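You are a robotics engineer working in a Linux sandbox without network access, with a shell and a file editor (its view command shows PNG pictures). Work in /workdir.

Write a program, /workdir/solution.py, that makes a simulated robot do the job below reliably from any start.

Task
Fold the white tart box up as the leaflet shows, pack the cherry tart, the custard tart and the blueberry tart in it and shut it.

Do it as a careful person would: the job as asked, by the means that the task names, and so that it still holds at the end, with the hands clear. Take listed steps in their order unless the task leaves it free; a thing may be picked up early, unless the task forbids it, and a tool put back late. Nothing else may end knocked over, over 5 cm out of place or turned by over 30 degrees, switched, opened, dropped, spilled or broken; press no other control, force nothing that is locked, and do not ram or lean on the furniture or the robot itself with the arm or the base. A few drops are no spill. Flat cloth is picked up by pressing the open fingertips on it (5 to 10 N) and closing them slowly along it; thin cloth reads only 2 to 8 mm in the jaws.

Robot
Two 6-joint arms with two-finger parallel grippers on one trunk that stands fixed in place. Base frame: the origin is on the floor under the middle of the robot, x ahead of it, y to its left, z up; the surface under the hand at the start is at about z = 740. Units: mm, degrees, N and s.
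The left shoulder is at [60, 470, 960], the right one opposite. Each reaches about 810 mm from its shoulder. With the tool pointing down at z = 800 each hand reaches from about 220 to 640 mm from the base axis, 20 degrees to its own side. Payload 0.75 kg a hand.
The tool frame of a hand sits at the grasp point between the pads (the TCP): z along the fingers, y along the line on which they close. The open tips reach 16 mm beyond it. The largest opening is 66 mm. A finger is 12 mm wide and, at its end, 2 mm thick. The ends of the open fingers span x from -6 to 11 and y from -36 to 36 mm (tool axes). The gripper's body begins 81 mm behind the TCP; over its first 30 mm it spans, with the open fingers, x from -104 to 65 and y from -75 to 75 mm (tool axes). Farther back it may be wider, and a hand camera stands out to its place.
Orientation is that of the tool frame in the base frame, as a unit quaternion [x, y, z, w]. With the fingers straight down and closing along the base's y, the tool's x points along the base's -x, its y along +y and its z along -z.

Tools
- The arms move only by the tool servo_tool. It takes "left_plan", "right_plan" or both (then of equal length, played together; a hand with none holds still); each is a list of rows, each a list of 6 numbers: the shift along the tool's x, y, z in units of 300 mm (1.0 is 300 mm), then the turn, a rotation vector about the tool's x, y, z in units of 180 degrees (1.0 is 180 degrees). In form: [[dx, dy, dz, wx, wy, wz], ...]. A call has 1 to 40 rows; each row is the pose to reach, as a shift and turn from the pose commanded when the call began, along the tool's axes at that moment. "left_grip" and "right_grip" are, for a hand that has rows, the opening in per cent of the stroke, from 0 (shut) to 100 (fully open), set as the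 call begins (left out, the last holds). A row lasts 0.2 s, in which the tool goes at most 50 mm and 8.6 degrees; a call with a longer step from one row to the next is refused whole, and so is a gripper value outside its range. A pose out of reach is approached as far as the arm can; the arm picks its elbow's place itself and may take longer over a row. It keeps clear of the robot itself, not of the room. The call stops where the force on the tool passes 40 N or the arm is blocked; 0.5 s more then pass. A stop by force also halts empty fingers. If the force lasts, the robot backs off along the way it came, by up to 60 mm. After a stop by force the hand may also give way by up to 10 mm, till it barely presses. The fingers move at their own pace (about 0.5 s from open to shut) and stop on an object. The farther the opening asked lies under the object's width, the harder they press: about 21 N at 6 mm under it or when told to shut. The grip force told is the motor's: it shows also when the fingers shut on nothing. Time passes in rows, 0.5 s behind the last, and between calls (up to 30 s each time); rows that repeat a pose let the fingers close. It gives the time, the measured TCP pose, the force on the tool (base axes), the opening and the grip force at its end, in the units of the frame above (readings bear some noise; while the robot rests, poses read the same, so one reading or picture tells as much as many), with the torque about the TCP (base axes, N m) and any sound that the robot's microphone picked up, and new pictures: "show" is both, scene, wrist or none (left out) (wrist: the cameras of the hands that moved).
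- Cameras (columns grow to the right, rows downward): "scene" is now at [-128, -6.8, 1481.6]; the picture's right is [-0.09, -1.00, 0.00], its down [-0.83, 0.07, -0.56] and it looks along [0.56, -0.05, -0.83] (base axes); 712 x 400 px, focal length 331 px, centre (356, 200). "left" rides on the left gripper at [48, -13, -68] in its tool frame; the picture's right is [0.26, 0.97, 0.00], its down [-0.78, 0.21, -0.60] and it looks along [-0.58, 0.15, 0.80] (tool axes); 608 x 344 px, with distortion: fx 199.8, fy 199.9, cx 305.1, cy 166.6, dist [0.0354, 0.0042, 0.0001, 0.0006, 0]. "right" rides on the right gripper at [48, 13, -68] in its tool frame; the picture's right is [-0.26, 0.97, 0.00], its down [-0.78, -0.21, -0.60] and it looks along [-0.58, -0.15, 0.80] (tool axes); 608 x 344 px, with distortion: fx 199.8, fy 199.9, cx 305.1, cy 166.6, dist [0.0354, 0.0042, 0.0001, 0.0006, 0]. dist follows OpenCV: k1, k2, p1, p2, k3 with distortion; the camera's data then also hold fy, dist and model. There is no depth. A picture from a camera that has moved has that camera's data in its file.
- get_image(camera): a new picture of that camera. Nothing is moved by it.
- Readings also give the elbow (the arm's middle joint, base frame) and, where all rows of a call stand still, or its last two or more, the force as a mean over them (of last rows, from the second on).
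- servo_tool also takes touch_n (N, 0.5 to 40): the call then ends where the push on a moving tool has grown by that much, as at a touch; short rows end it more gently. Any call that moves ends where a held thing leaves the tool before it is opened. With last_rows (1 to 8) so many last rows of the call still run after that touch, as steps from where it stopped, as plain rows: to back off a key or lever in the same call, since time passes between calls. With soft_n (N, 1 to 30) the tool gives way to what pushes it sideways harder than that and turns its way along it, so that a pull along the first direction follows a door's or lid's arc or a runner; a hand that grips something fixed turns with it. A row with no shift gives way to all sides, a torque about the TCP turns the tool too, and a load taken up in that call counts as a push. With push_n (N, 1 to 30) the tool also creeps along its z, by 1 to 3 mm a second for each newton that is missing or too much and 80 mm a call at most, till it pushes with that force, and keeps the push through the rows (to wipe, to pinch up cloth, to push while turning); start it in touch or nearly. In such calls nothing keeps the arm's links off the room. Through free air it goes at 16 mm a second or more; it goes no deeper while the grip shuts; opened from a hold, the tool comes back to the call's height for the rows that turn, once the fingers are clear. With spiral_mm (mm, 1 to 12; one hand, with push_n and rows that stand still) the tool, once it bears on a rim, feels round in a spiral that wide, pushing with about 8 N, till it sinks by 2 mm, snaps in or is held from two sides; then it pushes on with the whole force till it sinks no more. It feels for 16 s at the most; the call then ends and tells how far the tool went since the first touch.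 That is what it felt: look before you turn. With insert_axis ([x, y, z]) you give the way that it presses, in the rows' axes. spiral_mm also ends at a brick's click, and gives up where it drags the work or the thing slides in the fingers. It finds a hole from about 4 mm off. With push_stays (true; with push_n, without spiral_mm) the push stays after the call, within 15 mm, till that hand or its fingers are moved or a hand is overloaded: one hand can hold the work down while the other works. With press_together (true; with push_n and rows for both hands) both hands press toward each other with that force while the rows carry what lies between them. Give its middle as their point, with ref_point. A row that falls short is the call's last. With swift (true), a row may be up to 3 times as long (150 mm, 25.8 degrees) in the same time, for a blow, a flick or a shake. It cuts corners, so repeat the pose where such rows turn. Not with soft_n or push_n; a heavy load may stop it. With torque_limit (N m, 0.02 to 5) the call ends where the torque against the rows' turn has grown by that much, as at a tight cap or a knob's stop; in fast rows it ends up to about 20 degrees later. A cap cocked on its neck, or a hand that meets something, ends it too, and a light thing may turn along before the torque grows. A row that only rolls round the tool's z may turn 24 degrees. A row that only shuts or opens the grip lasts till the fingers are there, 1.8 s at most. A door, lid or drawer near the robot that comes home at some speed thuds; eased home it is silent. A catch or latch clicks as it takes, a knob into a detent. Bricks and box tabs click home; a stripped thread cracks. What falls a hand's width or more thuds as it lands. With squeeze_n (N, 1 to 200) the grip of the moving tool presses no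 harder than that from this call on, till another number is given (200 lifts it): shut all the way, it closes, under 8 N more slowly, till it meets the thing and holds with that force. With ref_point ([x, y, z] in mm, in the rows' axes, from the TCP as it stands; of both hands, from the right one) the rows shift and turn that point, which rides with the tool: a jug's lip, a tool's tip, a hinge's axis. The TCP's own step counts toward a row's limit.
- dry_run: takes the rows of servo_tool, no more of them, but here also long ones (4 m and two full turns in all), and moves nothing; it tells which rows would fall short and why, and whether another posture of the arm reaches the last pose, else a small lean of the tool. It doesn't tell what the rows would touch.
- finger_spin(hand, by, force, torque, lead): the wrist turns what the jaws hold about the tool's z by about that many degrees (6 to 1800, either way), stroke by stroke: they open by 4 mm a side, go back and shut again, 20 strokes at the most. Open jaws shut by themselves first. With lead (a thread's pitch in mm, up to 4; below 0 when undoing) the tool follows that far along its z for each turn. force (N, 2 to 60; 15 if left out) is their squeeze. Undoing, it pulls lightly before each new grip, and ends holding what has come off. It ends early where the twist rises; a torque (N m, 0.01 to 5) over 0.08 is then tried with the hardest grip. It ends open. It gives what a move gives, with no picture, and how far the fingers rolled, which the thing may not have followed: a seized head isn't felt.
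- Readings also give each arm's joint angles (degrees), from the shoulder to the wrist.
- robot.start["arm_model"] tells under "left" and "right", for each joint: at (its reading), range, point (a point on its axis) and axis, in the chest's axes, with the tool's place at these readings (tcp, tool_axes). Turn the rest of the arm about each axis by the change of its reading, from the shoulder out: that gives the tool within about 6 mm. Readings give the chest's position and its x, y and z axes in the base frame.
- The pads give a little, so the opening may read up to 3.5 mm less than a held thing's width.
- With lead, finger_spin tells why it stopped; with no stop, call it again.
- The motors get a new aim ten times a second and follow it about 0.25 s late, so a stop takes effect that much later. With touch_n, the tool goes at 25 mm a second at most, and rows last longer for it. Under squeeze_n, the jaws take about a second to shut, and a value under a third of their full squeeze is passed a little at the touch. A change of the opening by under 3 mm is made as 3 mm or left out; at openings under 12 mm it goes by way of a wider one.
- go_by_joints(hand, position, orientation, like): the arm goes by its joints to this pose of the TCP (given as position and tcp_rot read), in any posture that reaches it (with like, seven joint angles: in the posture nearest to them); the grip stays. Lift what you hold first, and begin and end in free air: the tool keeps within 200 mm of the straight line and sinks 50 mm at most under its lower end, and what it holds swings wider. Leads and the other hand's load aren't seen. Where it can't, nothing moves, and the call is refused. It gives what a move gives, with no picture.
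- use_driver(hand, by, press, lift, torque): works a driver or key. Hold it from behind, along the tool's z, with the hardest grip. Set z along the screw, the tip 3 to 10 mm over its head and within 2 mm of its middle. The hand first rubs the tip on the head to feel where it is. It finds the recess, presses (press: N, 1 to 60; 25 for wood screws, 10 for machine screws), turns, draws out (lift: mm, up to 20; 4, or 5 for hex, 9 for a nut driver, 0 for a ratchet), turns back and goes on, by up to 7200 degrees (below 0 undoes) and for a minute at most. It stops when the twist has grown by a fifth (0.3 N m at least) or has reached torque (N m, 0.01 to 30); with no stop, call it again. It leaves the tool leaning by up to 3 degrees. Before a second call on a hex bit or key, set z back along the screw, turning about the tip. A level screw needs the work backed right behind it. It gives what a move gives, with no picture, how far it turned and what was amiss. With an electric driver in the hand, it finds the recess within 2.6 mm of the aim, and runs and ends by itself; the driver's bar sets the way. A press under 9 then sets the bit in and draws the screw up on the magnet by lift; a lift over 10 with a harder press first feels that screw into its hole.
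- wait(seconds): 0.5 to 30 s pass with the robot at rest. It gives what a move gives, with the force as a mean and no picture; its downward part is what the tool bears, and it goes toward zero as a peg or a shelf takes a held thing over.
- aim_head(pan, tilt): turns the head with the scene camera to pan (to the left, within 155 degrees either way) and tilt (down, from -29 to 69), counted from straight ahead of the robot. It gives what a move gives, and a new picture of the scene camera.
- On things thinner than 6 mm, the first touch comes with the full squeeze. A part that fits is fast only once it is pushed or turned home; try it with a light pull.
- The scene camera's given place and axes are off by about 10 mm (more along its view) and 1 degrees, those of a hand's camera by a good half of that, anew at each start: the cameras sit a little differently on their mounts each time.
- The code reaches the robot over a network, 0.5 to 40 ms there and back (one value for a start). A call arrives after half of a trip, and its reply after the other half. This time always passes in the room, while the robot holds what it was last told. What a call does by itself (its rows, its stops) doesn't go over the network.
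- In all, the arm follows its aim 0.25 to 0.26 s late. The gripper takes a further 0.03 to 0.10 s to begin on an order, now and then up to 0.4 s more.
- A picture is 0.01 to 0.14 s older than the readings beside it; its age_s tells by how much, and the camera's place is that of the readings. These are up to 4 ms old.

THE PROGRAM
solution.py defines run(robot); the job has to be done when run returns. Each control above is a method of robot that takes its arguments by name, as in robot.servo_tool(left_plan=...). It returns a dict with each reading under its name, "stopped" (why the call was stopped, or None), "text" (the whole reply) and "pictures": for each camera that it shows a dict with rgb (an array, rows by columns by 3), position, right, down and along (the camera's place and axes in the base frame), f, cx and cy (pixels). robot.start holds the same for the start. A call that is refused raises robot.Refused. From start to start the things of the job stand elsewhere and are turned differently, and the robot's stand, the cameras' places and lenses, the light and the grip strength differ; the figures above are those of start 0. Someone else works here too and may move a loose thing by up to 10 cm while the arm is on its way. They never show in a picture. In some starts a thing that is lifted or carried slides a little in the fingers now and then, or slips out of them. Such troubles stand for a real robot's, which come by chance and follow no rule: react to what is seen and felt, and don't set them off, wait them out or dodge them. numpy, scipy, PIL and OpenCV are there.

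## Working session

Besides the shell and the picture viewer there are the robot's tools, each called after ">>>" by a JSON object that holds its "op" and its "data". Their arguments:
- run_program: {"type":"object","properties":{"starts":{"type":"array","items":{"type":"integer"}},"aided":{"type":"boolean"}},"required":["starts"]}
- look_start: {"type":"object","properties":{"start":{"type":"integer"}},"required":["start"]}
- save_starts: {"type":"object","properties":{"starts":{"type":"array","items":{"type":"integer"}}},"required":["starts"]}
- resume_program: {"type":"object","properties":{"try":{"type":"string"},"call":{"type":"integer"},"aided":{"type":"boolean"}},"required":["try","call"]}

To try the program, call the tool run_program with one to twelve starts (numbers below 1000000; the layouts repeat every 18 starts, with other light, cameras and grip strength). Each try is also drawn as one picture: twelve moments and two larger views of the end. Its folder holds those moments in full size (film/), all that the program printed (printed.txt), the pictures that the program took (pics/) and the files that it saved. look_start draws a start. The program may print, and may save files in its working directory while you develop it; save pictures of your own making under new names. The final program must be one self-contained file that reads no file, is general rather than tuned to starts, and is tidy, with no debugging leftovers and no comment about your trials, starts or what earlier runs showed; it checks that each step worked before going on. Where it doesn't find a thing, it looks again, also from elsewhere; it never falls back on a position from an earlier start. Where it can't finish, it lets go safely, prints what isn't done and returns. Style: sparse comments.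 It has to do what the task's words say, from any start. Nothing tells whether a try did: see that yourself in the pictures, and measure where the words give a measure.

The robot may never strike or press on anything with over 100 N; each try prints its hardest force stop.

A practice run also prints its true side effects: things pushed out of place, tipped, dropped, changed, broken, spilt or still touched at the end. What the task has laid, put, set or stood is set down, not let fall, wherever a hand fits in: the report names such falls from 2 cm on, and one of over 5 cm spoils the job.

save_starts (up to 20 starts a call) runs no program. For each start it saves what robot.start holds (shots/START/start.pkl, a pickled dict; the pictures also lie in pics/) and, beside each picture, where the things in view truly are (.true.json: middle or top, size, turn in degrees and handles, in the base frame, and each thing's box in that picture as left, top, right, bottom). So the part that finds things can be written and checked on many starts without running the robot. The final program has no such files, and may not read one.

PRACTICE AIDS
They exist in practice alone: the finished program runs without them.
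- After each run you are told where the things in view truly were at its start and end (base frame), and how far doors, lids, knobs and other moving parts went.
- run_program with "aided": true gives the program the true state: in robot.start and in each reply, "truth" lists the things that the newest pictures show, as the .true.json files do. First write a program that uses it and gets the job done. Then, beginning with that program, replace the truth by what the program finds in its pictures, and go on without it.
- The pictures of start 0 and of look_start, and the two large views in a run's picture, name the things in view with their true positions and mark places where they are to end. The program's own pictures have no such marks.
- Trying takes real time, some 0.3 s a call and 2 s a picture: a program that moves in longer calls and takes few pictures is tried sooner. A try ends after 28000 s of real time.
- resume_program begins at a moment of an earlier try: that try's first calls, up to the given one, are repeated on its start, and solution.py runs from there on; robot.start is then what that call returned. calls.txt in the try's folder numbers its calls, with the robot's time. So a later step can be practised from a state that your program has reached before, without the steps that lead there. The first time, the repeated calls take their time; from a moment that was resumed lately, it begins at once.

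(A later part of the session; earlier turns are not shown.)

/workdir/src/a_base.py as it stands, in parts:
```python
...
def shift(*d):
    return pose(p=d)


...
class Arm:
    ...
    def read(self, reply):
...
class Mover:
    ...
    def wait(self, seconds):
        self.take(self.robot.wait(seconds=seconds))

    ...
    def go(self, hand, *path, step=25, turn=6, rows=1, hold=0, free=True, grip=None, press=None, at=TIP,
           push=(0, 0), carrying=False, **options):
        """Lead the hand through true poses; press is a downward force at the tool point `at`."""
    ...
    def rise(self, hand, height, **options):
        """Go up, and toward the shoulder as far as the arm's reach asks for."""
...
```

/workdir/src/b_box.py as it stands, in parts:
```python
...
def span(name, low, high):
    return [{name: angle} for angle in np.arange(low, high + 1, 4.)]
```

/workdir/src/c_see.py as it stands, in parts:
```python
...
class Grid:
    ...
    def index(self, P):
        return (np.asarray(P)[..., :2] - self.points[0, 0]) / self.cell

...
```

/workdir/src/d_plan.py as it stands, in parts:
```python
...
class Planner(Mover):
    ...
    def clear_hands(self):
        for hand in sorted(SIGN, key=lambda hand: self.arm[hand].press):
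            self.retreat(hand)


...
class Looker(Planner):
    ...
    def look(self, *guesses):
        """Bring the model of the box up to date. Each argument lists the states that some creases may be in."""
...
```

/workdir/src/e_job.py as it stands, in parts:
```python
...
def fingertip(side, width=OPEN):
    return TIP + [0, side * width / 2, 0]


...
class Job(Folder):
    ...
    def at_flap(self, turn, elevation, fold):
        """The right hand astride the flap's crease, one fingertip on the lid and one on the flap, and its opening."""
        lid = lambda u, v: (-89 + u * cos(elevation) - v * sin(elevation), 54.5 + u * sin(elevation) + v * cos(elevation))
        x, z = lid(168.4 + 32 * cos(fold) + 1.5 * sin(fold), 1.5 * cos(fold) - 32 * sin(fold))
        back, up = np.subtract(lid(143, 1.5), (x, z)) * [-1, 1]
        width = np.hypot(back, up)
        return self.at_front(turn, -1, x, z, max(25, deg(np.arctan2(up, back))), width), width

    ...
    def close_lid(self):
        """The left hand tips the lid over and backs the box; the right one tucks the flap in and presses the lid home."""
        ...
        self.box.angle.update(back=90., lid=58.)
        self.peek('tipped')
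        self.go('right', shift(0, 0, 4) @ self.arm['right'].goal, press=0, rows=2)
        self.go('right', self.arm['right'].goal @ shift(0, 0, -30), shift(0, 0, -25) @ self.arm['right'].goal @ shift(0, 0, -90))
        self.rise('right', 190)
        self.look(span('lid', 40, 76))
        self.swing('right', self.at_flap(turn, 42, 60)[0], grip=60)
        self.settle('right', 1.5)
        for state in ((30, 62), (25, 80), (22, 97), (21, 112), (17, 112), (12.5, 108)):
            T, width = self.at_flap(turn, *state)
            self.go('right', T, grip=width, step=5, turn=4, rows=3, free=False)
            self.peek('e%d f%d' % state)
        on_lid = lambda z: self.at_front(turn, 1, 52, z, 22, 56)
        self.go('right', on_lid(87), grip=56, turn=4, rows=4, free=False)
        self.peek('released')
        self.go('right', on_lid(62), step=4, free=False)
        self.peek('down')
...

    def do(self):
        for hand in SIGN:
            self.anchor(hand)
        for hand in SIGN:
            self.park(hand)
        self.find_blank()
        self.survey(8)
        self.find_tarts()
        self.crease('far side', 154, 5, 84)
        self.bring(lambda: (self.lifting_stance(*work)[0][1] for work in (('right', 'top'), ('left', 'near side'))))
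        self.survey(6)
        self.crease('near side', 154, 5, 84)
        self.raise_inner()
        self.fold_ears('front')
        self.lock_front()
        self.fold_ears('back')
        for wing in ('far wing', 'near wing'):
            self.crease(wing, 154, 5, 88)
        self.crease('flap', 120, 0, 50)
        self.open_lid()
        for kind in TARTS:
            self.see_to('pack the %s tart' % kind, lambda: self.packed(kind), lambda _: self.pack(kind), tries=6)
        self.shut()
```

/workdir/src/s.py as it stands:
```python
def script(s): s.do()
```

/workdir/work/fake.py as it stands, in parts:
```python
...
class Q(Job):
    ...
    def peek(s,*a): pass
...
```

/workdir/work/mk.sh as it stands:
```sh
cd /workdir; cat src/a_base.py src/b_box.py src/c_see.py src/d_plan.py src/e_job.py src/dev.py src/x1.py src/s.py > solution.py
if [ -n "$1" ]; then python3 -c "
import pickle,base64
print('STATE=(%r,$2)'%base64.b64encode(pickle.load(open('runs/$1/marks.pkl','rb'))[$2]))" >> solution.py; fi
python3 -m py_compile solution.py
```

```bash
cd /workdir; cut -c1-230 runs/060_start7/printed.txt
```

```text
  sight rejected left 24
# 29 (409 273 -46) err [ 18.2 -19.6  -0.6] sh0.83
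# 49 (409 273 -46) err [ 1.5  0.2 -0.1] sh0.91
== 52 survey t93
== 53 fold the far side t93
# 78 (406 269 -45) fs=28 ffe=-0 fbe=0 err [ 2.3  1.8 -0. ] sh0.88 SAW fbe=-10/0
  NOTE 96 stopped in row 2 (left hand): the held thing left the tool
# 108 (402 264 -46) fs=82 ffe=1 fbe=1 err [1.9 1.6 0.1] sh0.90
  carry 112 blueberry left [607.  82.] -> [585.  95.] slants [33, 33]
# 156 (402 264 -47) fs=94 ffe=-41 fbe=-41 err [2.  1.4 0.1] sh0.79
  carry 160 custard right [516. -38.] -> [ 595. -210.] slants [16, 16]
  carry 181 cherry right [342.  -7.] -> [ 545. -255.] slants [8, 8]
  tarts off 202 {'bl': array([3., 3.]), 'cu': array([3., 4.]), 'ch': array([3., 5.])}
  carry 202 blueberry left [585.  96.] -> [625. 220.] slants [24, 24]
  slide 223 to (435 0 -76)
  sight rejected right 270
== 276 survey t519
== 276 fold the near side t519
# 301 (434 -5 -76) ns=27 nfe=0 nbe=1 err [2.3 2.9 0.2] sh0.89
  NOTE 318 stopped in row 2 (left hand): the held thing left the tool
# 331 (433 -4 -77) ns=83 nfe=1 nbe=1 err [2.3 2.9 0. ] sh0.71 SAW nfe=-3/1 SAW nbe=-4/1
# 354 (433 -5 -77) ns=93 nfe=-35 nbe=-35 err [2.6 2.6 0.2] sh0.58 SAW nfe=-40/-35
== 357 raise the inner wall t681
# 361 (433 -5 -77) err [2.1 2.4 0.2] sh0.68 SAW nfe=-40/-35
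  NOTE 379 stopped in row 2 (right hand): the held thing left the tool
# 385 (432 -0 -77) inn=20 err [1.7 2.9 0.2] sh0.68 SAW nfe=-40/-35
== 389 fold the far front ear t749
  tarts off 390 {'cu': array([2., 5.]), 'ch': array([2., 5.]), 'bl': array([1., 4.])}
  slide 390 to (395 -30 -82)
# 410 (395 -32 -82) err [2.4 3.2 0.2] sh0.68 SAW nfe=-40/-35
# 431 (397 -35 -83) ffe=87 err [2.5 2.4 0.1] sh0.63 SAW nfe=-40/-35 SAW ffe=100/87
== 432 fold the near front ear t862
# 435 (397 -35 -82) err [ 1.8  2.5 -0. ] sh0.49 SAW nfe=-40/-35
# 446 (397 -35 -83) nfe=87 err [0.8 2.  0.2] sh0.47
== 452 lock the front wall t940
  NOTE 483 stopped in row 3 (right hand): the held thing left the tool
  NOTE 489 stopped in row 5 (right hand): the held thing left the tool
# 500 (394 -31 -83) fro=90 top=78 inn=102 err [ 1.4  1.6 -0.2] sh0.67 SAW top=84/78
== 506 fold the far back ear t1082
# 509 (390 -28 -83) err [2.2 2.2 0.2] sh0.66 SAW top=84/78
  NOTE 514 heard: click, click
# 517 (390 -28 -83) err [2.3 2.9 0.2] sh0.53
# 529 (389 -27 -82) fbe=87 err [ 1.9  3.  -0. ] sh0.72 SAW fbe=80/87
== 530 fold the near back ear t1160
# 533 (389 -27 -83) err [2.5 2.4 0.2] sh0.56 SAW fbe=80/87
# 545 (389 -27 -83) nbe=86 err [2.1 2.5 0.2] sh0.57
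== 552 fold the far wing t1250
# 577 (389 -27 -82) fw=16 err [2.2 2.4 0.1] sh0.54 SAW fbe=81/87
# 581 (389 -27 -82) err [2.3 2.5 0.1] sh0.55 SAW fbe=81/87
# 603 (382 -27 -82) fw=47 err [2.2 2.3 0.3] sh0.49 SAW fbe=81/87
# 607 (382 -27 -82) err [1.7 3.1 0.3] sh0.50 SAW fbe=81/87
# 629 (381 -26 -82) fw=95 err [2.7 2.2 0.4] sh0.45 SAW ffe=85/90 SAW fbe=81/87
== 630 fold the near wing t1416
  tarts off 633 {'cu': array([2., 5.]), 'ch': array([2., 5.]), 'bl': array([1., 4.])}
  slide 633 to (435 -15 -82)
# 636 (381 -26 -82) err [2.8 2.6 0.4] sh0.65 SAW top=85/81 SAW ffe=85/90 SAW fbe=81/87
# 649 (431 -16 -82) err [2.8 2.9 0.4] sh0.70 SAW top=85/81 SAW ffe=85/90
# 653 (431 -16 -82) err [2.4 2.6 0.2] sh0.78 SAW top=85/81 SAW ffe=85/90
# 678 (431 -18 -83) nw=31 err [2.9 2.5 0.3] sh0.78 SAW top=85/81
# 682 (431 -18 -83) err [2.5 2.5 0.3] sh0.80 SAW top=85/81
# 705 (430 -17 -83) nw=92 err [2.7 2.3 0.3] sh0.58 SAW top=85/81 SAW nw=96/92 SAW fbe=81/86
== 706 fold the flap t1558
# 709 (430 -17 -83) err [2.8 2.2 0.3] sh0.72 SAW top=85/81 SAW nw=96/92 SAW fbe=81/86
  NOTE 727 stopped in row 2 (left hand): the held thing left the tool
# 735 (431 -24 -83) fla=34 err [2.5 2.2 0.3] sh0.72 SAW top=86/81 SAW nw=96/92 SAW fbe=80/86
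# 739 (431 -24 -83) err [2.5 2.4 0.3] sh0.72 SAW top=86/81 SAW nw=96/92 SAW fbe=80/86
# 761 (431 -24 -83) fla=62 err [2.5 2.9 0.3] sh0.70 SAW top=86/81 SAW nw=97/92 SAW fbe=80/86
== 764 raise the back wall t1658
# 767 (431 -24 -83) err [2.6 3.8 0.3] sh0.65 SAW top=86/81 SAW nw=97/92 SAW fbe=80/86
# 776 (432 -23 -83) err [2.4 2.3 0.3] sh0.48 SAW top=86/81 SAW nw=98/92 SAW fbe=80/86
# 786 (433 -23 -83) bac=17 err [1.8 3.9 0.6] sh0.58 SAW top=86/81 SAW nw=98/90 SAW fbe=80/87
# 790 (433 -23 -83) err [1.4 3.6 0.3] sh0.52 SAW top=86/81 SAW fbe=80/87
# 802 (433 -23 -83) bac=38 err [1.1 5.4 0.2] sh0.58 SAW top=86/81 SAW fbe=80/87
== 809 pack the cherry tart t1793
  tarts off 810 {'cu': array([1., 5.]), 'ch': array([2., 5.]), 'bl': array([1., 4.])}
  carry 810 cherry right [ 542. -252.] -> [404.  17.] slants [16, 16]
  tarts off 832 {'cu': array([2., 5.]), 'bl': array([1., 4.]), 'ch': array([4., 5.])}
# 833 (432 -25 -84) err [0.7 4.  0. ] sh0.74 SAW top=86/81
== 833 pack the custard tart t1840
  tarts off 834 {'cu': array([2., 5.]), 'bl': array([1., 4.]), 'ch': array([4., 5.])}
  carry 834 custard right [ 594. -208.] -> [410. -56.] slants [8, 8]
  tarts off 856 {'bl': array([1., 4.]), 'ch': array([4., 4.]), 'cu': array([4., 1.])}
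# 857 (432 -25 -84) err [ 1.4  3.8 -0. ] sh0.74 SAW top=86/81
== 857 pack the blueberry tart t1887
  tarts off 858 {'bl': array([1., 4.]), 'ch': array([4., 4.]), 'cu': array([4., 1.])}
  carry 858 blueberry left [623. 220.] -> [461. -18.] slants [24, 24]
  tarts off 880 {'ch': array([4., 3.]), 'cu': array([4., 1.]), 'bl': array([5., 4.])}
# 881 (431 -25 -84) err [2.2 3.4 0. ] sh0.75 SAW top=86/81
== 881 shut t1932
# 884 (431 -25 -84) err [2.6 2.8 0.2] sh0.66 SAW top=87/81
# 891 (431 -25 -84) err [1.7 2.6 0.2] sh0.49 SAW top=87/81 SAW fbe=81/87
    896 tipped d(2 -1 0.1) fro=90 top=82 inn=97 lid=56 nfe=90 nbe=90 fw=94 ffe=90 fbe=90 l F[-2. -0.  0.] m[-4.  7.  0.] w54/0 r F[ 4. -8. 20.] m[-1.  2.  1.] w40/0
# 900 (431 -27 -84) lid=54 err [2.3 3.  0.3] sh0.62 SAW top=87/82 SAW fbe=81/90
    908 e30 f62 d(4 -3 -0.3) top=82 inn=97 lid=60 fla=66 nfe=90 nbe=90 fw=94 ffe=90 l F[-0. -1.  0.] m[1. 2. 2.] w54/0 r F[-0.  0.  0.] m[-0.  1. -1.] w51/0
    910 e25 f80 d(4 -3 -0.3) top=82 inn=97 lid=67 fla=76 nfe=90 nbe=90 fw=94 ffe=90 l F[-1. -1.  0.] m[1. 2. 2.] w54/0 r F[-0.  1. -0.] m[3. 2. 0.] w46/0
    912 e22 f97 d(2 -2 -0.3) top=82 inn=97 bac=88 lid=72 fla=85 nfe=90 nbe=90 fw=94 ffe=90 l F[ 0.  0. -1.] m[1. 2. 2.] w54/0 r F[ 1.  1. -1.] m[ 4.  2. -1.] w41/0
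    914 e21 f112 d(2 -2 -0.1) top=82 inn=97 bac=88 lid=73 fla=100 nfe=90 nbe=90 fw=94 ffe=90 l F[-2. -1.  1.] m[1. 2. 2.] w54/1 r F[ 0.  1. -0.] m[ 4.  3. -1.] w35/0
    916 e17 f112 d(2 -2 -0.3) top=82 inn=97 bac=88 lid=77 fla=100 nfe=90 nbe=90 fw=94 ffe=90 l F[-2.  0.  0.] m[1. 3. 2.] w54/0 r F[ 2.  1. -1.] m[ 4.  3. -2.] w35/1
    918 e12 f108 d(2 -2 -0.3) top=82 inn=97 bac=88 lid=81 fla=98 nfe=90 nbe=90 fw=94 ffe=90 l F[-1.  0. -1.] m[1. 3. 2.] w54/1 r F[1. 3. 0.] m[ 3.  4. -1.] w35/1
    920 released d(3 -1 -0.5) top=82 inn=97 bac=88 lid=80 fla=12 nfe=90 nbe=90 fw=94 ffe=90 l F[-0. -0. -1.] m[1. 3. 2.] w54/0 r F[ 1.  1. -0.] m[3. 3. 2.] w55/3
    922 down d(2 -1 -0.4) top=82 inn=97 bac=88 lid=91 fla=-3 nfe=90 nbe=90 fw=94 ffe=90 l F[-1. -0.  0.] m[1. 3. 2.] w54/0 r F[ 2. -1.  0.] m[ 6.  3. -0.] w55/1
    925 pressed d(0 1 -0.3) top=82 inn=97 bac=88 lid=92 fla=-20 nfe=90 nbe=90 fw=94 ffe=90 l F[-1.  0.  0.] m[-0.  5.  2.] w54/1 r F[ 2. -0.  9.] m[5. 5. 2.] w55/1
    927 left off d(0 1 -0.3) top=82 inn=97 bac=88 lid=92 fla=-21 nfe=90 nbe=90 fw=94 ffe=90 l F[ 2.  2. -0.] m[-2.  1. -1.] w54/0 r F[1. 1. 8.] m[5. 5. 2.] w55/1
# 934 (433 -24 -84) lid=92 err [1.5 7.4 0.1] sh0.55 SAW top=87/82 SAW fla=85/2
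calls 934 real 2085
```

```bash
cd /workdir; ls runs/060_start8 runs/060_start8/film | head -50; ls runs/060_start8/pics | wc -l; ls runs/060_start8/pics | tail -30; cat work/zoom.py | head -40; cat work/hd.py | head -40
```

```text
runs/060_start8:
calls.txt
film
film.png
log.pkl
marks.pkl
pics
printed.txt
solution.py

runs/060_start8/film:
00_0s.png
01_310s.png
02_700s.png
03_919s.png
04_1062s.png
05_1159s.png
06_1241s.png
07_1291s.png
08_1318s.png
09_1323s.png
10_1341s.png
11_1355s.png
384
843_scene.json
843_scene.png
847_scene.json
847_scene.png
848_left.json
848_left.png
849_right.json
849_right.png
852_scene.json
852_scene.png
854_scene.json
854_scene.png
856_scene.json
856_scene.png
858_scene.json
858_scene.png
860_scene.json
860_scene.png
862_scene.json
862_scene.png
864_scene.json
864_scene.png
866_scene.json
866_scene.png
869_scene.json
869_scene.png
871_scene.json
871_scene.png
878_scene.json
878_scene.png
import sys,pickle,cv2,numpy as np,glob
d=sorted(glob.glob('runs/*'))[-1] if sys.argv[1]=='-' else glob.glob('runs/%s*'%sys.argv[1])[0]
L=pickle.load(open(d+'/log.pkl','rb')); c=sys.argv[2]; x0,y0,x1,y1=map(int,sys.argv[3].split(',')); sc=float(sys.argv[4])
idx=[int(i) for i in sys.argv[5].split(',')] if len(sys.argv)>5 else [i for i,r in enumerate(L) if 'tag' in r and c in r.get('pictures',{})]
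ims=[cv2.resize(L[i]['pictures'][c]['rgb'][y0:y1,x0:x1,::-1],None,fx=sc,fy=sc,interpolation=cv2.INTER_CUBIC if sc>1 else cv2.INTER_AREA) for i in idx]
for i,im in zip(idx,ims): cv2.putText(im,'%d %s'%(i,L[i].get('tag','')),(4,14),0,.5,(0,0,255),1)
n=max(1,int(1300/ims[0].shape[1])); ims+=[ims[0]*0]*(-len(ims)%n)
cv2.imwrite('work/a.png',np.vstack([np.hstack(ims[j:j+n]) for j in range(0,len(ims),n)]))
import pickle,json,glob,sys,time
for f in ('a_base','b_box','c_see','dev'): exec(compile(open('/workdir/src/%s.py'%f).read(),f,'exec'))
def draw(view,box,crop=None,sc=3,reach=2):
    im=view.lens['rgb'][:,:,::-1].copy(); e=Edges(view,box,reach); off,w=e.nearest(); u=view.project(e.points)
    if crop is None:
        a=np.clip(u.min(0)-15,0,None).astype(int); b=(u.max(0)+15).astype(int); crop=(a[0],a[1],b[0],b[1])
    im=cv2.resize(im[crop[1]:crop[3],crop[0]:crop[2]],None,fx=sc,fy=sc,interpolation=cv2.INTER_CUBIC)
    for p,o,ww,ol in zip(u,off,w,e.outline):
        cv2.circle(im,tuple(np.int32(((p-crop[:2]+.5)*sc-.5)*16)),16,((0,160,0) if ol else (255,0,255)) if ww>0 and abs(o)<1 else (0,0,255),-1,cv2.LINE_AA,4)
    return im
def sheet(ims,n,name='work/a.png'):
    h=max(i.shape[0] for i in ims); w=max(i.shape[1] for i in ims)
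    ims=[cv2.copyMakeBorder(i,0,h-i.shape[0],0,w-i.shape[1],0) for i in ims]; ims+=[ims[0]*0]*(-len(ims)%n)
    cv2.imwrite(name,np.vstack([np.hstack(ims[j:j+n]) for j in range(0,len(ims),n)]))
def shot(k):
    st=pickle.load(open(f'shots/{k}/start.pkl','rb'))
    th=[t for f in glob.glob(f'shots/{k}/pics/*.true.json') for t in json.load(open(f))['things']]
    b=Box(np.eye(4)); T=true_box(th,b); return st,b,T
```

```bash
cd /workdir; python3 work/zoom.py 060_start8 scene 280,110,500,330 2 812,821,825,827,829,831,833,835,838,847; python3 - <<'E'
import cv2
im=cv2.imread('/workdir/work/a.png'); print(im.shape)
E
```

```text
(2200, 880, 3)
```

View /workdir/work/a.png

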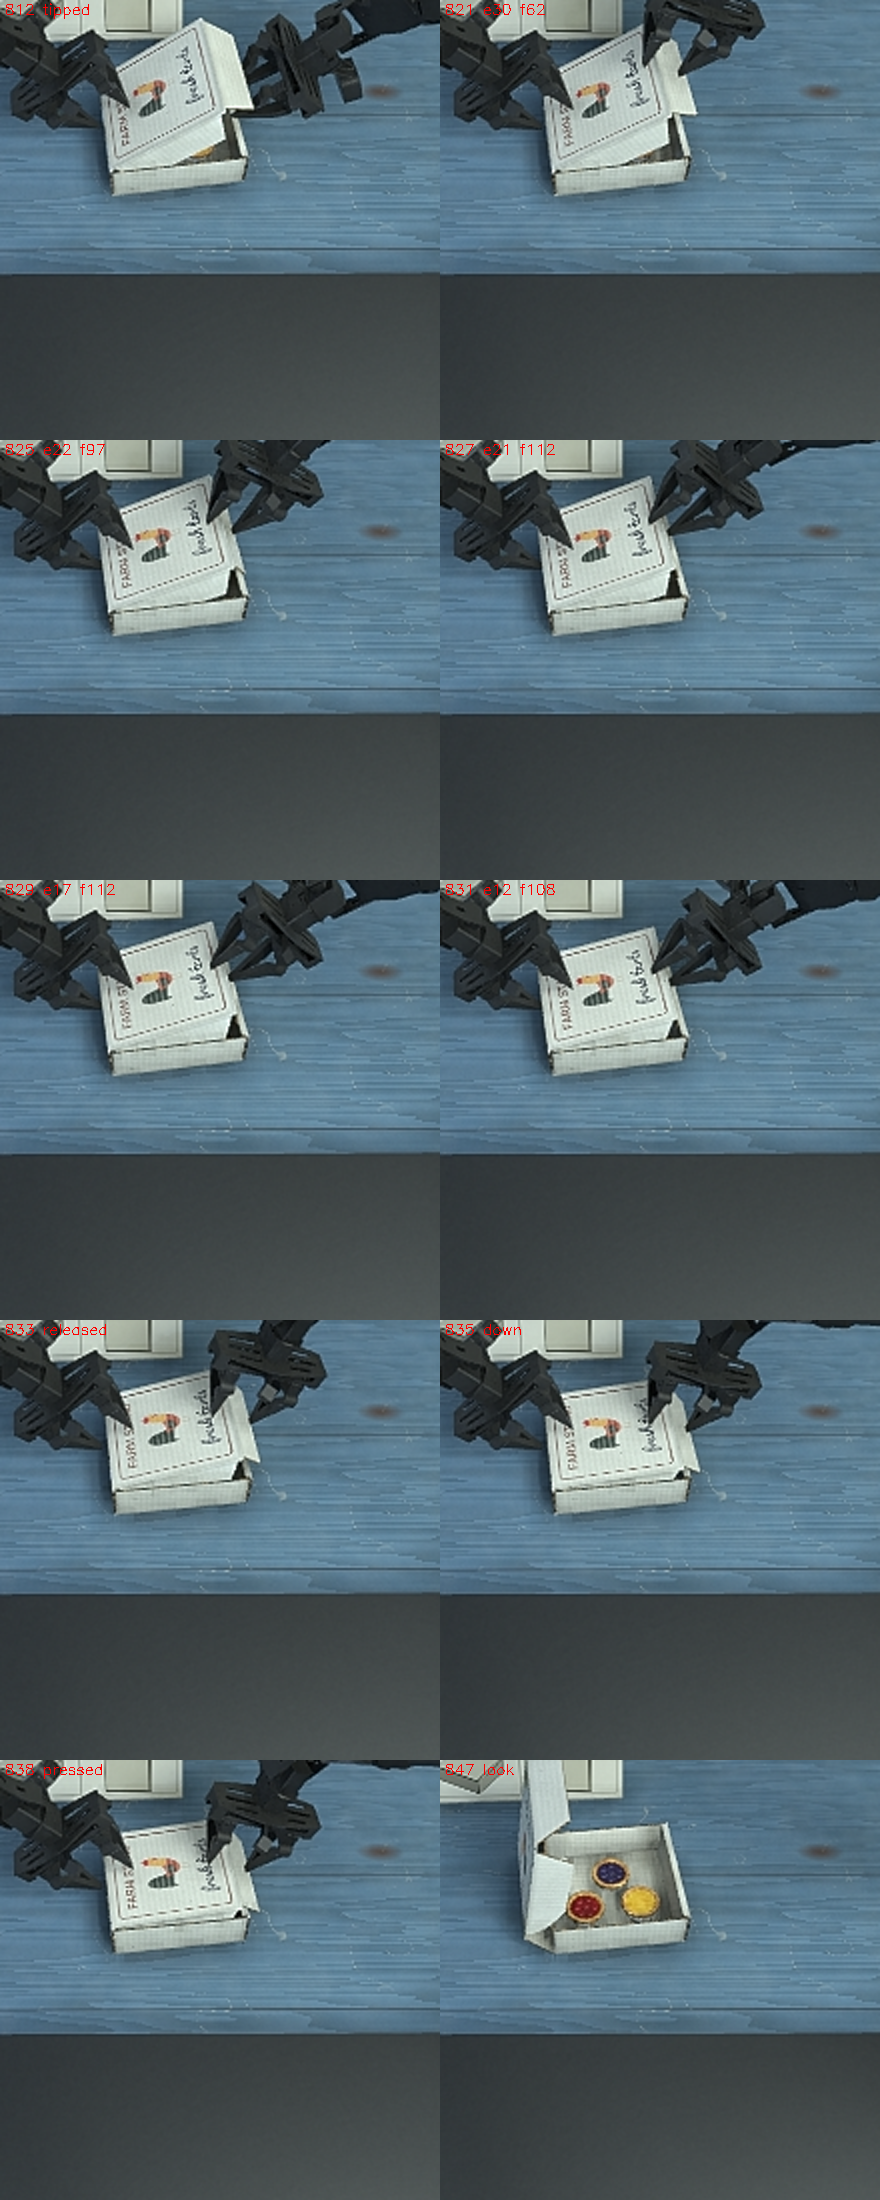

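```bash
cd /workdir; python3 - <<'E'
s=open('src/e_job.py').read()
a=s.index("        for state in ((30, 62), (25, 80)")
b=s.index("    def do(self):")
s=s[:a]+'''        for state in ((30, 62), (25, 80), (22, 97), (21, 116), (17, 116), (12, 112)):
            T, width = self.at_flap(turn, *state)
            self.go('right', T, grip=width, step=5, turn=4, rows=3, free=False)
            self.peek('e%d f%d' % state)
        on_lid = partial(self.at_front, turn, 1, 51)
        self.go('right', on_lid(82, 35, width), on_lid(75, 20, width), turn=4, free=False)
        self.peek('rolled')
        self.go('right', on_lid(71, 20, 56), grip=56, rows=4, free=False)
        self.peek('released')
        self.go('right', on_lid(60, 20, 56), step=4, free=False)
        self.peek('down')
        self.go('right', on_lid(55, 20, 56), press=10, at=fingertip(-np.sign(turn), 56), rows=4)
        self.wait(10)
        self.peek('pressed')
        self.go('left', self.arm['left'].goal @ shift(0, 0, -60), step=10)
        self.peek('left off')
        self.go('right', on_lid(62, 20, 56), press=0, rows=3)
        self.rise('right', 110)
        self.peek('right off')
        self.box.angle.update(back=89., lid=92., flap=85.)

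    def shut(self):
        self.close_lid()
        self.clear_hands()
        self.look(span('lid', 40, 96))
        self.wait(30)
        self.peek('end')

'''+s[b:]
open('src/e_job.py','w').write(s)
open('src/s.py','w').write("def script(s): s.depth=1; s.shut()\n")
E
bash work/mk.sh 060_start8 795; sed -n 1,12p runs/060_start8/calls.txt; sed -n 790,800p runs/060_start8/calls.txt; wc -l runs/060_start8/calls.txt
```

```text
1 0.8 s go_by_joints
2 1.5 s go_by_joints
3 2.6 s servo_tool
4 6.2 s servo_tool
5 7.3 s servo_tool
6 9.0 s servo_tool
7 10.2 s aim_head
8 10.2 s get_image
9 10.7 s get_image
10 16.2 s servo_tool
11 16.2 s get_image
12 20.5 s servo_tool
790 1267.5 s servo_tool
791 1269.2 s servo_tool
792 1270.4 s servo_tool
793 1274.0 s servo_tool
794 1274.0 s get_image
795 1274.1 s get_image
796 1275.3 s servo_tool
797 1280.3 s servo_tool
798 1280.3 s get_image
799 1280.4 s get_image
800 1281.8 s servo_tool
847 runs/060_start8/calls.txt
```

>>> {"op": "resume_program", "data": {"try": "060_start8", "call": 795, "aided": true}}

```text
start 8: the program ran to its end; ended at 1385 s after 56 calls; force stops 1, the hardest at 40 N; side effects: none; picture: runs/061_start8/film.png
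truly, at the start (base frame, mm): white tart box middle [397.0, 5.0, 741.0], turned -4.0 degrees; cherry tart middle [278.0, -252.0, 751.0], turned 103.0 degrees; white tart box inside top [397.0, 6.0, 743.0], turned -4.0 degrees; custard tart middle [487.0, -296.0, 751.0], turned 114.0 degrees; blueberry tart middle [589.0, -265.0, 751.0], turned 117.0 degrees; white tart box left side middle [286.0, 12.0, 741.0], turned to -0.0 degrees (shut 90.0, open 0.0); white tart box left back ear middle [294.0, 127.0, 741.0], turned to 0.0 degrees (shut 90.0, open 0.0); white tart box left front ear middle [279.0, -103.0, 741.0], turned to -0.0 degrees (shut 90.0, open 0.0); white tart box back wall middle [404.0, 120.0, 741.0], turned to -0.0 degrees (shut 90.0, open 0.0); white tart box inner wall middle [385.0, -170.0, 741.0], turned to -0.0 degrees (shut 90.0, open 0.0); white tart box front wall middle [389.0, -111.0, 741.0], turned to -0.0 degrees (shut 90.0, open 0.0); white tart box wall top middle [387.0, -141.0, 741.0], turned to -0.0 degrees (shut 90.0, open 0.0); white tart box left lid wing middle [312.0, 240.0, 741.0], turned to 0.0 degrees (shut 90.0, open 0.0); white tart box right side middle [507.0, -3.0, 741.0], turned to -0.0 degrees (shut 90.0, open 0.0); white tart box lid middle [411.0, 230.0, 741.0], turned to 0.0 degrees (shut 90.0, open 0.0); white tart box right back ear middle [514.0, 112.0, 741.0], turned to 0.0 degrees (shut 90.0, open 0.0)
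truly, at the end (base frame, mm): white tart box middle [432.0, -28.0, 741.0], turned 7.0 degrees; white tart box wall top middle [443.0, -114.0, 795.0], turned to 80.4 degrees (shut 90.0, open 0.0); white tart box front wall middle [444.0, -117.0, 768.0], turned to 89.6 degrees (shut 90.0, open 0.0); white tart box inner wall middle [443.0, -110.0, 769.0], turned to 98.7 degrees (shut 90.0, open 0.0); white tart box back wall middle [421.0, 61.0, 768.0], turned to 87.8 degrees (shut 90.0, open 0.0); white tart box left side middle [349.0, -39.0, 768.0], turned to 89.8 degrees (shut 90.0, open 0.0)
truly, parts that move: white tart box left side turns from 90 (shut) to 0 (open) degrees: -0 at the start, -0 to 154.5 on the way, 89.8 at the end; white tart box left back ear turns from 90 (shut) to 0 (open) degrees: 0 at the start, -57.3 to 149.2 on the way, 90 at the end; white tart box left front ear turns from 90 (shut) to 0 (open) degrees: -0 at the start, -57.4 to 149 on the way, 89.6 at the end; white tart box back wall turns from 90 (shut) to 0 (open) degrees: -0 at the start, -0.5 to 90.5 on the way, 87.8 at the end; white tart box inner wall turns from 90 (shut) to 0 (open) degrees: -0 at the start, -0 to 109.2 on the way, 98.7 at the end; white tart box front wall turns from 90 (shut) to 0 (open) degrees: -0 at the start, -0.1 to 90.7 on the way, 89.6 at the end; white tart box wall top turns from 90 (shut) to 0 (open) degrees: -0 at the start, -0 to 97.5 on the way, 80.4 at the end; white tart box left lid wing turns from 90 (shut) to 0 (open) degrees: 0 at the start, 0 to 154.5 on the way, 89.2 at the end
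== 795 shut t0
# 3 (432 -27 -83) err [-4.3  1.9 -0.2] sh0.77 SAW nfe=85/90
# 10 (432 -27 -82) err [-4.1  2.2 -0.2] sh0.68 SAW nfe=85/90
    15 tipped d(2 4 0.1) fro=90 top=80 lid=56 nfe=90 nbe=90 fw=93 fbe=90 l F[-2.  2.  1.] m[-4.  6.  0.] w54/0 r F[ 1. -3. 17.] m[-0.  2. -0.] w40/0
# 19 (432 -29 -83) lid=54 err [-3.7  1.8  0.2] sh0.64 SAW fbe=85/90
    25 e30 f62 d(3 3 -0.2) top=80 lid=58 nfe=90 nbe=90 fw=93 ffe=90 fbe=90 l F[0. 0. 0.] m[0. 2. 2.] w54/0 r F[ 0. -3.  0.] m[ 1. -1.  1.] w50/0
    27 e25 f80 d(3 3 -0.2) top=80 lid=64 fla=79 nfe=90 nbe=90 fw=93 ffe=90 fbe=90 l F[-0. -0. -0.] m[0. 2. 3.] w54/0 r F[ 0. -0.  1.] m[1. 0. 0.] w46/1
    29 e22 f97 d(2 4 -0.2) top=80 bac=88 lid=71 fla=84 nfe=90 nbe=90 fw=93 ffe=90 fbe=90 l F[1. 0. 0.] m[0. 2. 3.] w54/0 r F[ 1.  0. -1.] m[3. 1. 0.] w40/0
    31 e21 f116 d(1 3 -0.2) top=80 bac=88 lid=72 fla=98 nfe=90 nbe=90 fw=93 ffe=90 fbe=90 l F[-1.  0. -0.] m[-0.  2.  3.] w54/1 r F[ 1. -1.  0.] m[6. 2. 1.] w34/0
    33 e17 f116 d(1 4 -0.2) top=80 bac=88 lid=75 fla=100 nfe=90 nbe=90 fw=93 ffe=90 fbe=90 l F[-1.  0.  0.] m[-0.  2.  3.] w54/0 r F[1. 0. 1.] m[4. 3. 2.] w34/1
    35 e12 f112 d(1 4 -0.2) top=80 bac=88 lid=81 fla=98 nfe=90 nbe=90 fw=93 ffe=90 fbe=90 l F[-2.  1.  0.] m[-0.  2.  3.] w54/1 r F[2. 0. 0.] m[4. 3. 1.] w34/0
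    37 rolled d(2 4 -0.2) top=80 bac=87 lid=85 fla=92 nfe=90 nbe=90 fw=93 ffe=90 fbe=90 l F[-1.  0. -1.] m[-0.  2.  3.] w54/0 r F[-1.  2.  2.] m[1. 1. 0.] w34/0
    39 released d(2 4 -0.2) top=80 bac=87 lid=87 fla=91 nfe=90 nbe=90 fw=93 ffe=90 fbe=90 l F[ 0. -0. -0.] m[-0.  2.  3.] w54/0 r F[-2.  2.  0.] m[-2. -2. -1.] w56/1
    41 down d(2 4 -0.2) top=80 bac=88 lid=90 fla=89 nfe=90 nbe=90 fw=92 ffe=90 fbe=90 l F[ 1. -1.  0.] m[-0.  2.  3.] w54/0 r F[ 1. -2. -1.] m[-0. -2.  1.] w56/0
    44 pressed d(2 4 -0.2) top=80 bac=88 lid=94 fla=85 nfe=90 nbe=90 fw=92 ffe=90 fbe=90 l F[ 0.  0. -0.] m[0. 2. 3.] w54/0 r F[ 0. -1.  4.] m[ 1. -3. -6.] w56/1
    46 left off d(2 4 -0.2) top=80 bac=88 lid=94 fla=85 nfe=90 nbe=90 fw=92 ffe=90 fbe=90 l F[ 1.  1. -0.] m[-1. -1. -1.] w54/0 r F[ 1. -1.  5.] m[ 1. -3. -6.] w56/1
    49 right off d(2 3 -0.4) top=80 bac=88 lid=94 fla=85 nfe=90 nbe=90 fw=92 ffe=90 fbe=90 l F[-0. -0.  0.] m[-0. -1. -0.] w54/0 r F[-0. -1. -0.] m[ 1. -0. -0.] w56/0
# 54 (432 -28 -83) lid=94 err [-4.5  2.9 -0. ] sh0.91
    56 end d(3 4 0.0) fro=90 top=80 lid=94 nfe=90 nbe=90 fw=92 ffe=90 fbe=90
calls 56 real 149
```

View /workdir/runs/061_start8/film.png

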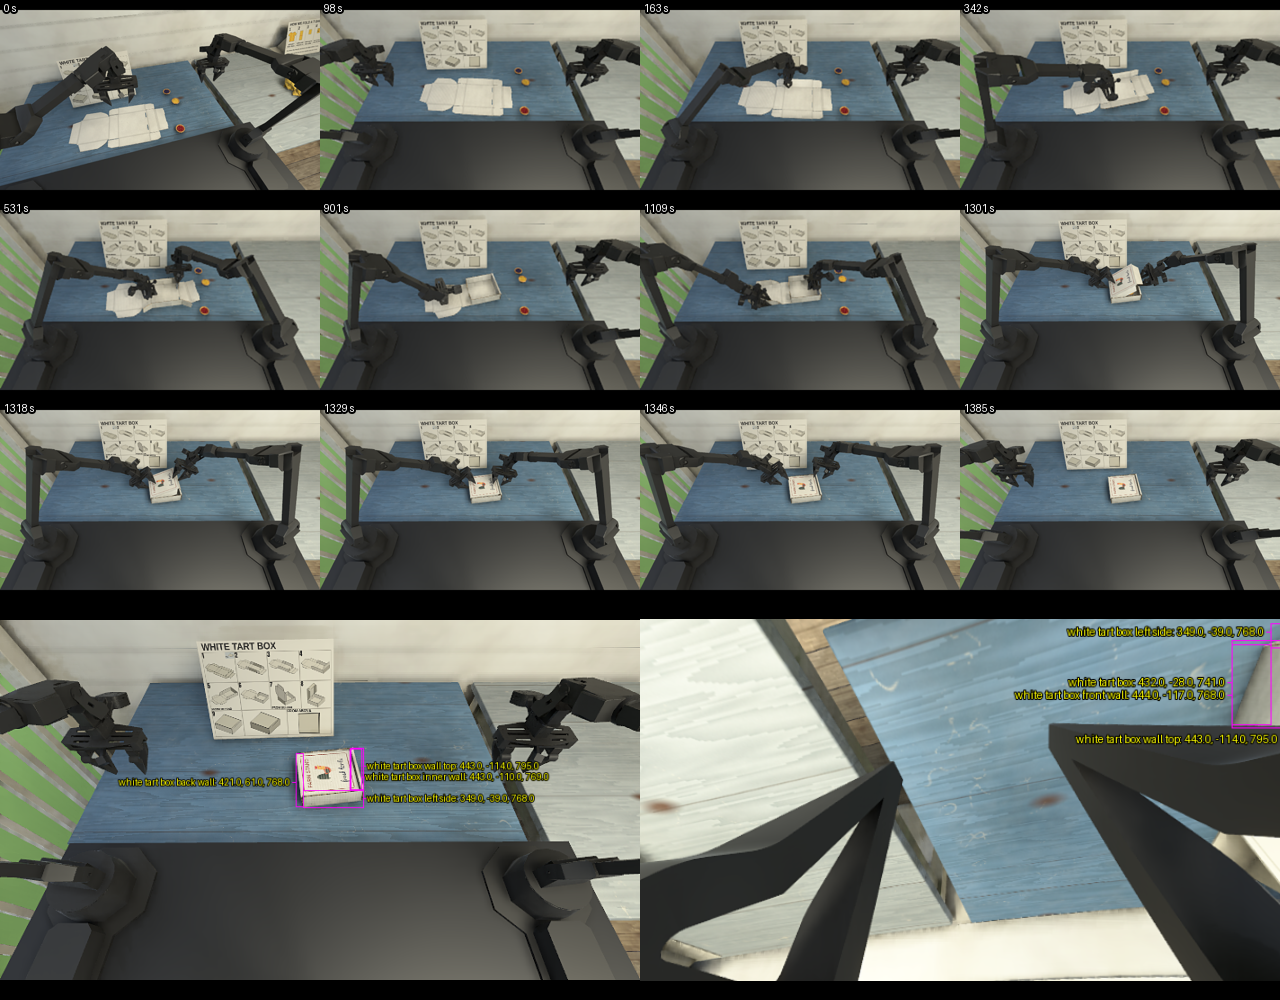

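```bash
cd /workdir
python3 - <<'E'
import pickle,numpy as np
np.set_printoptions(precision=1,suppress=True,linewidth=200)
L=pickle.load(open('runs/060_start2/log.pkl','rb'))
for i in list(range(727,741))+list(range(788,818)):
    r=L[i]; T={t['name']:t for t in r.get('truth') or []}
    k='cherry tart' if i<760 else 'blueberry tart'
    print(i,r['call'],r.get('clock'),np.array(r.get('right_position',[0])),r.get('right_gripper_width'),r.get('right_finger_force'),(r.get('stopped') or '')[:60],r.get('heard'),T[k]['centre'] if k in T else '', list(r.get('pictures',{})))
print(T.get('blueberry tart'))
E
```

```text
727 servo_tool 1189.2 [ 302.5 -438.5  965.8] 65.9 0.0  None [568.0, -279.0, 751.0] []
728 servo_tool 1191.9 [ 568.5 -281.8  832.7] 65.9 0.0  None [568.0, -279.0, 751.0] []
729 get_image None [0] None None  None [568.0, -279.0, 751.0] ['right']
730 servo_tool 1193.3 [ 568.2 -281.9  789.3] 65.9 0.1  None [568.0, -279.0, 751.0] []
731 servo_tool 1194.4 [ 570.  -280.9  789.6] 65.9 0.0  None [568.0, -279.0, 751.0] []
732 servo_tool 1195.6 [ 570.4 -280.9  789.9] 65.9 0.1  None [568.0, -279.0, 751.0] []
733 servo_tool 1196.7 [ 568.9 -279.4  789.8] 65.9 0.1  None [568.0, -279.0, 751.0] []
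734 servo_tool 1198.4 [ 567.9 -280.4  762.1] 65.9 0.0  None [568.0, -279.0, 751.0] []
735 servo_tool 1202.0 [ 568.7 -279.6  764.4] 42.8 2.5  None [568.0, -278.0, 754.0] []
736 servo_tool 1204.6 [ 571.1 -280.3  829.5] 25.5 0.0 stopped in row 5 (right hand): the held thing left the tool; None [571.0, -255.0, 751.0] []
737 servo_tool 1206.0 [ 572.1 -279.2  864.3] 0.0 10.5  None [571.0, -255.0, 751.0] []
738 servo_tool 1208.7 [ 299.7 -434.5  965.1] 65.5 0.1  None [571.0, -255.0, 751.0] []
739 get_image None [0] None None  None [571.0, -255.0, 751.0] ['scene']
740 get_image None [0] None None  None [571.0, -255.0, 751.0] ['scene']
788 servo_tool 1282.4 [ 300.3 -437.9  964.8] 65.7 0.0  None [316.0, -269.0, 751.0] []
789 servo_tool 1285.4 [ 317.5 -269.6  830.4] 65.7 0.1  None [316.0, -269.0, 751.0] []
790 get_image None [0] None None  None [316.0, -269.0, 751.0] ['right']
791 servo_tool 1286.9 [ 316.7 -273.1  787.1] 65.7 0.0  None [316.0, -269.0, 751.0] []
792 servo_tool 1288.0 [ 318.2 -273.2  787.3] 65.7 0.2  None [316.0, -269.0, 751.0] []
793 servo_tool 1289.1 [ 319.1 -272.2  787.4] 65.7 0.2  None [316.0, -269.0, 751.0] []
794 servo_tool 1290.4 [ 319.2 -272.1  787.6] 65.7 0.1  None [316.0, -269.0, 751.0] []
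795 servo_tool 1292.2 [ 320.5 -272.   762.3] 65.7 0.1  None [316.0, -269.0, 751.0] []
796 servo_tool 1295.4 [ 319.5 -272.2  762.3] 44.0 2.6  None [315.0, -270.0, 752.0] []
797 servo_tool 1297.0 [ 316.5 -271.5  825. ] 44.2 0.0  None [303.0, -269.0, 808.0] []
798 servo_tool 1298.1 [ 335.  -241.   824.6] 28.1 0.1 stopped in row 2 (right hand): the held thing left the tool; None [317.0, -309.0, 762.0] []
799 servo_tool 1299.5 [ 333.1 -239.2  854.1] 4.5 0.0  None [312.0, -306.0, 762.0] []
800 servo_tool 1302.3 [ 300.2 -434.6  964. ] 65.9 0.1  None [312.0, -306.0, 762.0] []
801 get_image None [0] None None  None [312.0, -306.0, 762.0] ['scene']
802 get_image None [0] None None  None [312.0, -306.0, 762.0] ['scene']
803 servo_tool 1303.8 [ 301.4 -435.6  965. ] 65.9 0.1  None [312.0, -306.0, 762.0] []
804 servo_tool 1306.8 [ 309.3 -324.9  829.7] 65.9 0.0  None [312.0, -306.0, 762.0] []
805 get_image None [0] None None  None [312.0, -306.0, 762.0] ['right']
806 servo_tool 1308.2 [ 315.9 -320.6  786.9] 65.9 0.0  None [312.0, -306.0, 762.0] []
807 servo_tool 1309.5 [ 315.7 -319.1  787.9] 65.9 0.1  None [312.0, -306.0, 762.0] []
808 servo_tool 1310.6 [ 315.9 -319.4  787.8] 65.9 0.0  None [312.0, -306.0, 762.0] []
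809 servo_tool 1311.8 [ 315.6 -318.9  787.7] 65.9 0.1  None [312.0, -306.0, 762.0] []
810 servo_tool 1313.6 [ 314.1 -321.   761. ] 65.9 0.0  None [312.0, -306.0, 762.0] []
811 servo_tool 1317.6 [ 317.  -318.8  762. ] 18.3 1.2  None [310.0, -315.0, 766.0] []
812 servo_tool 1319.3 [ 312.1 -318.7  854.9] 18.6 4.6  None [306.0, -316.0, 859.0] []
813 servo_tool 1322.3 [ 300.5 -435.   964.8] 65.9 0.1  thud [315.0, -284.0, 751.0] []
814 get_image None [0] None None  None [315.0, -284.0, 751.0] ['scene']
815 get_image None [0] None None  None [315.0, -284.0, 751.0] ['scene']
816 servo_tool 1323.8 [ 300.7 -436.4  965.9] 65.9 0.0  None [315.0, -284.0, 751.0] []
817 servo_tool 1326.8 [ 314.9 -284.5  831.6] 65.9 0.1  None [315.0, -284.0, 751.0] []
{'name': 'blueberry tart', 'centre': [315.0, -284.0, 751.0], 'size': [53.0, 53.0, 22.0], 'yaw': -48.0, 'tilt': 0, 'foot_top_z': [740.0, 763.0]}
```

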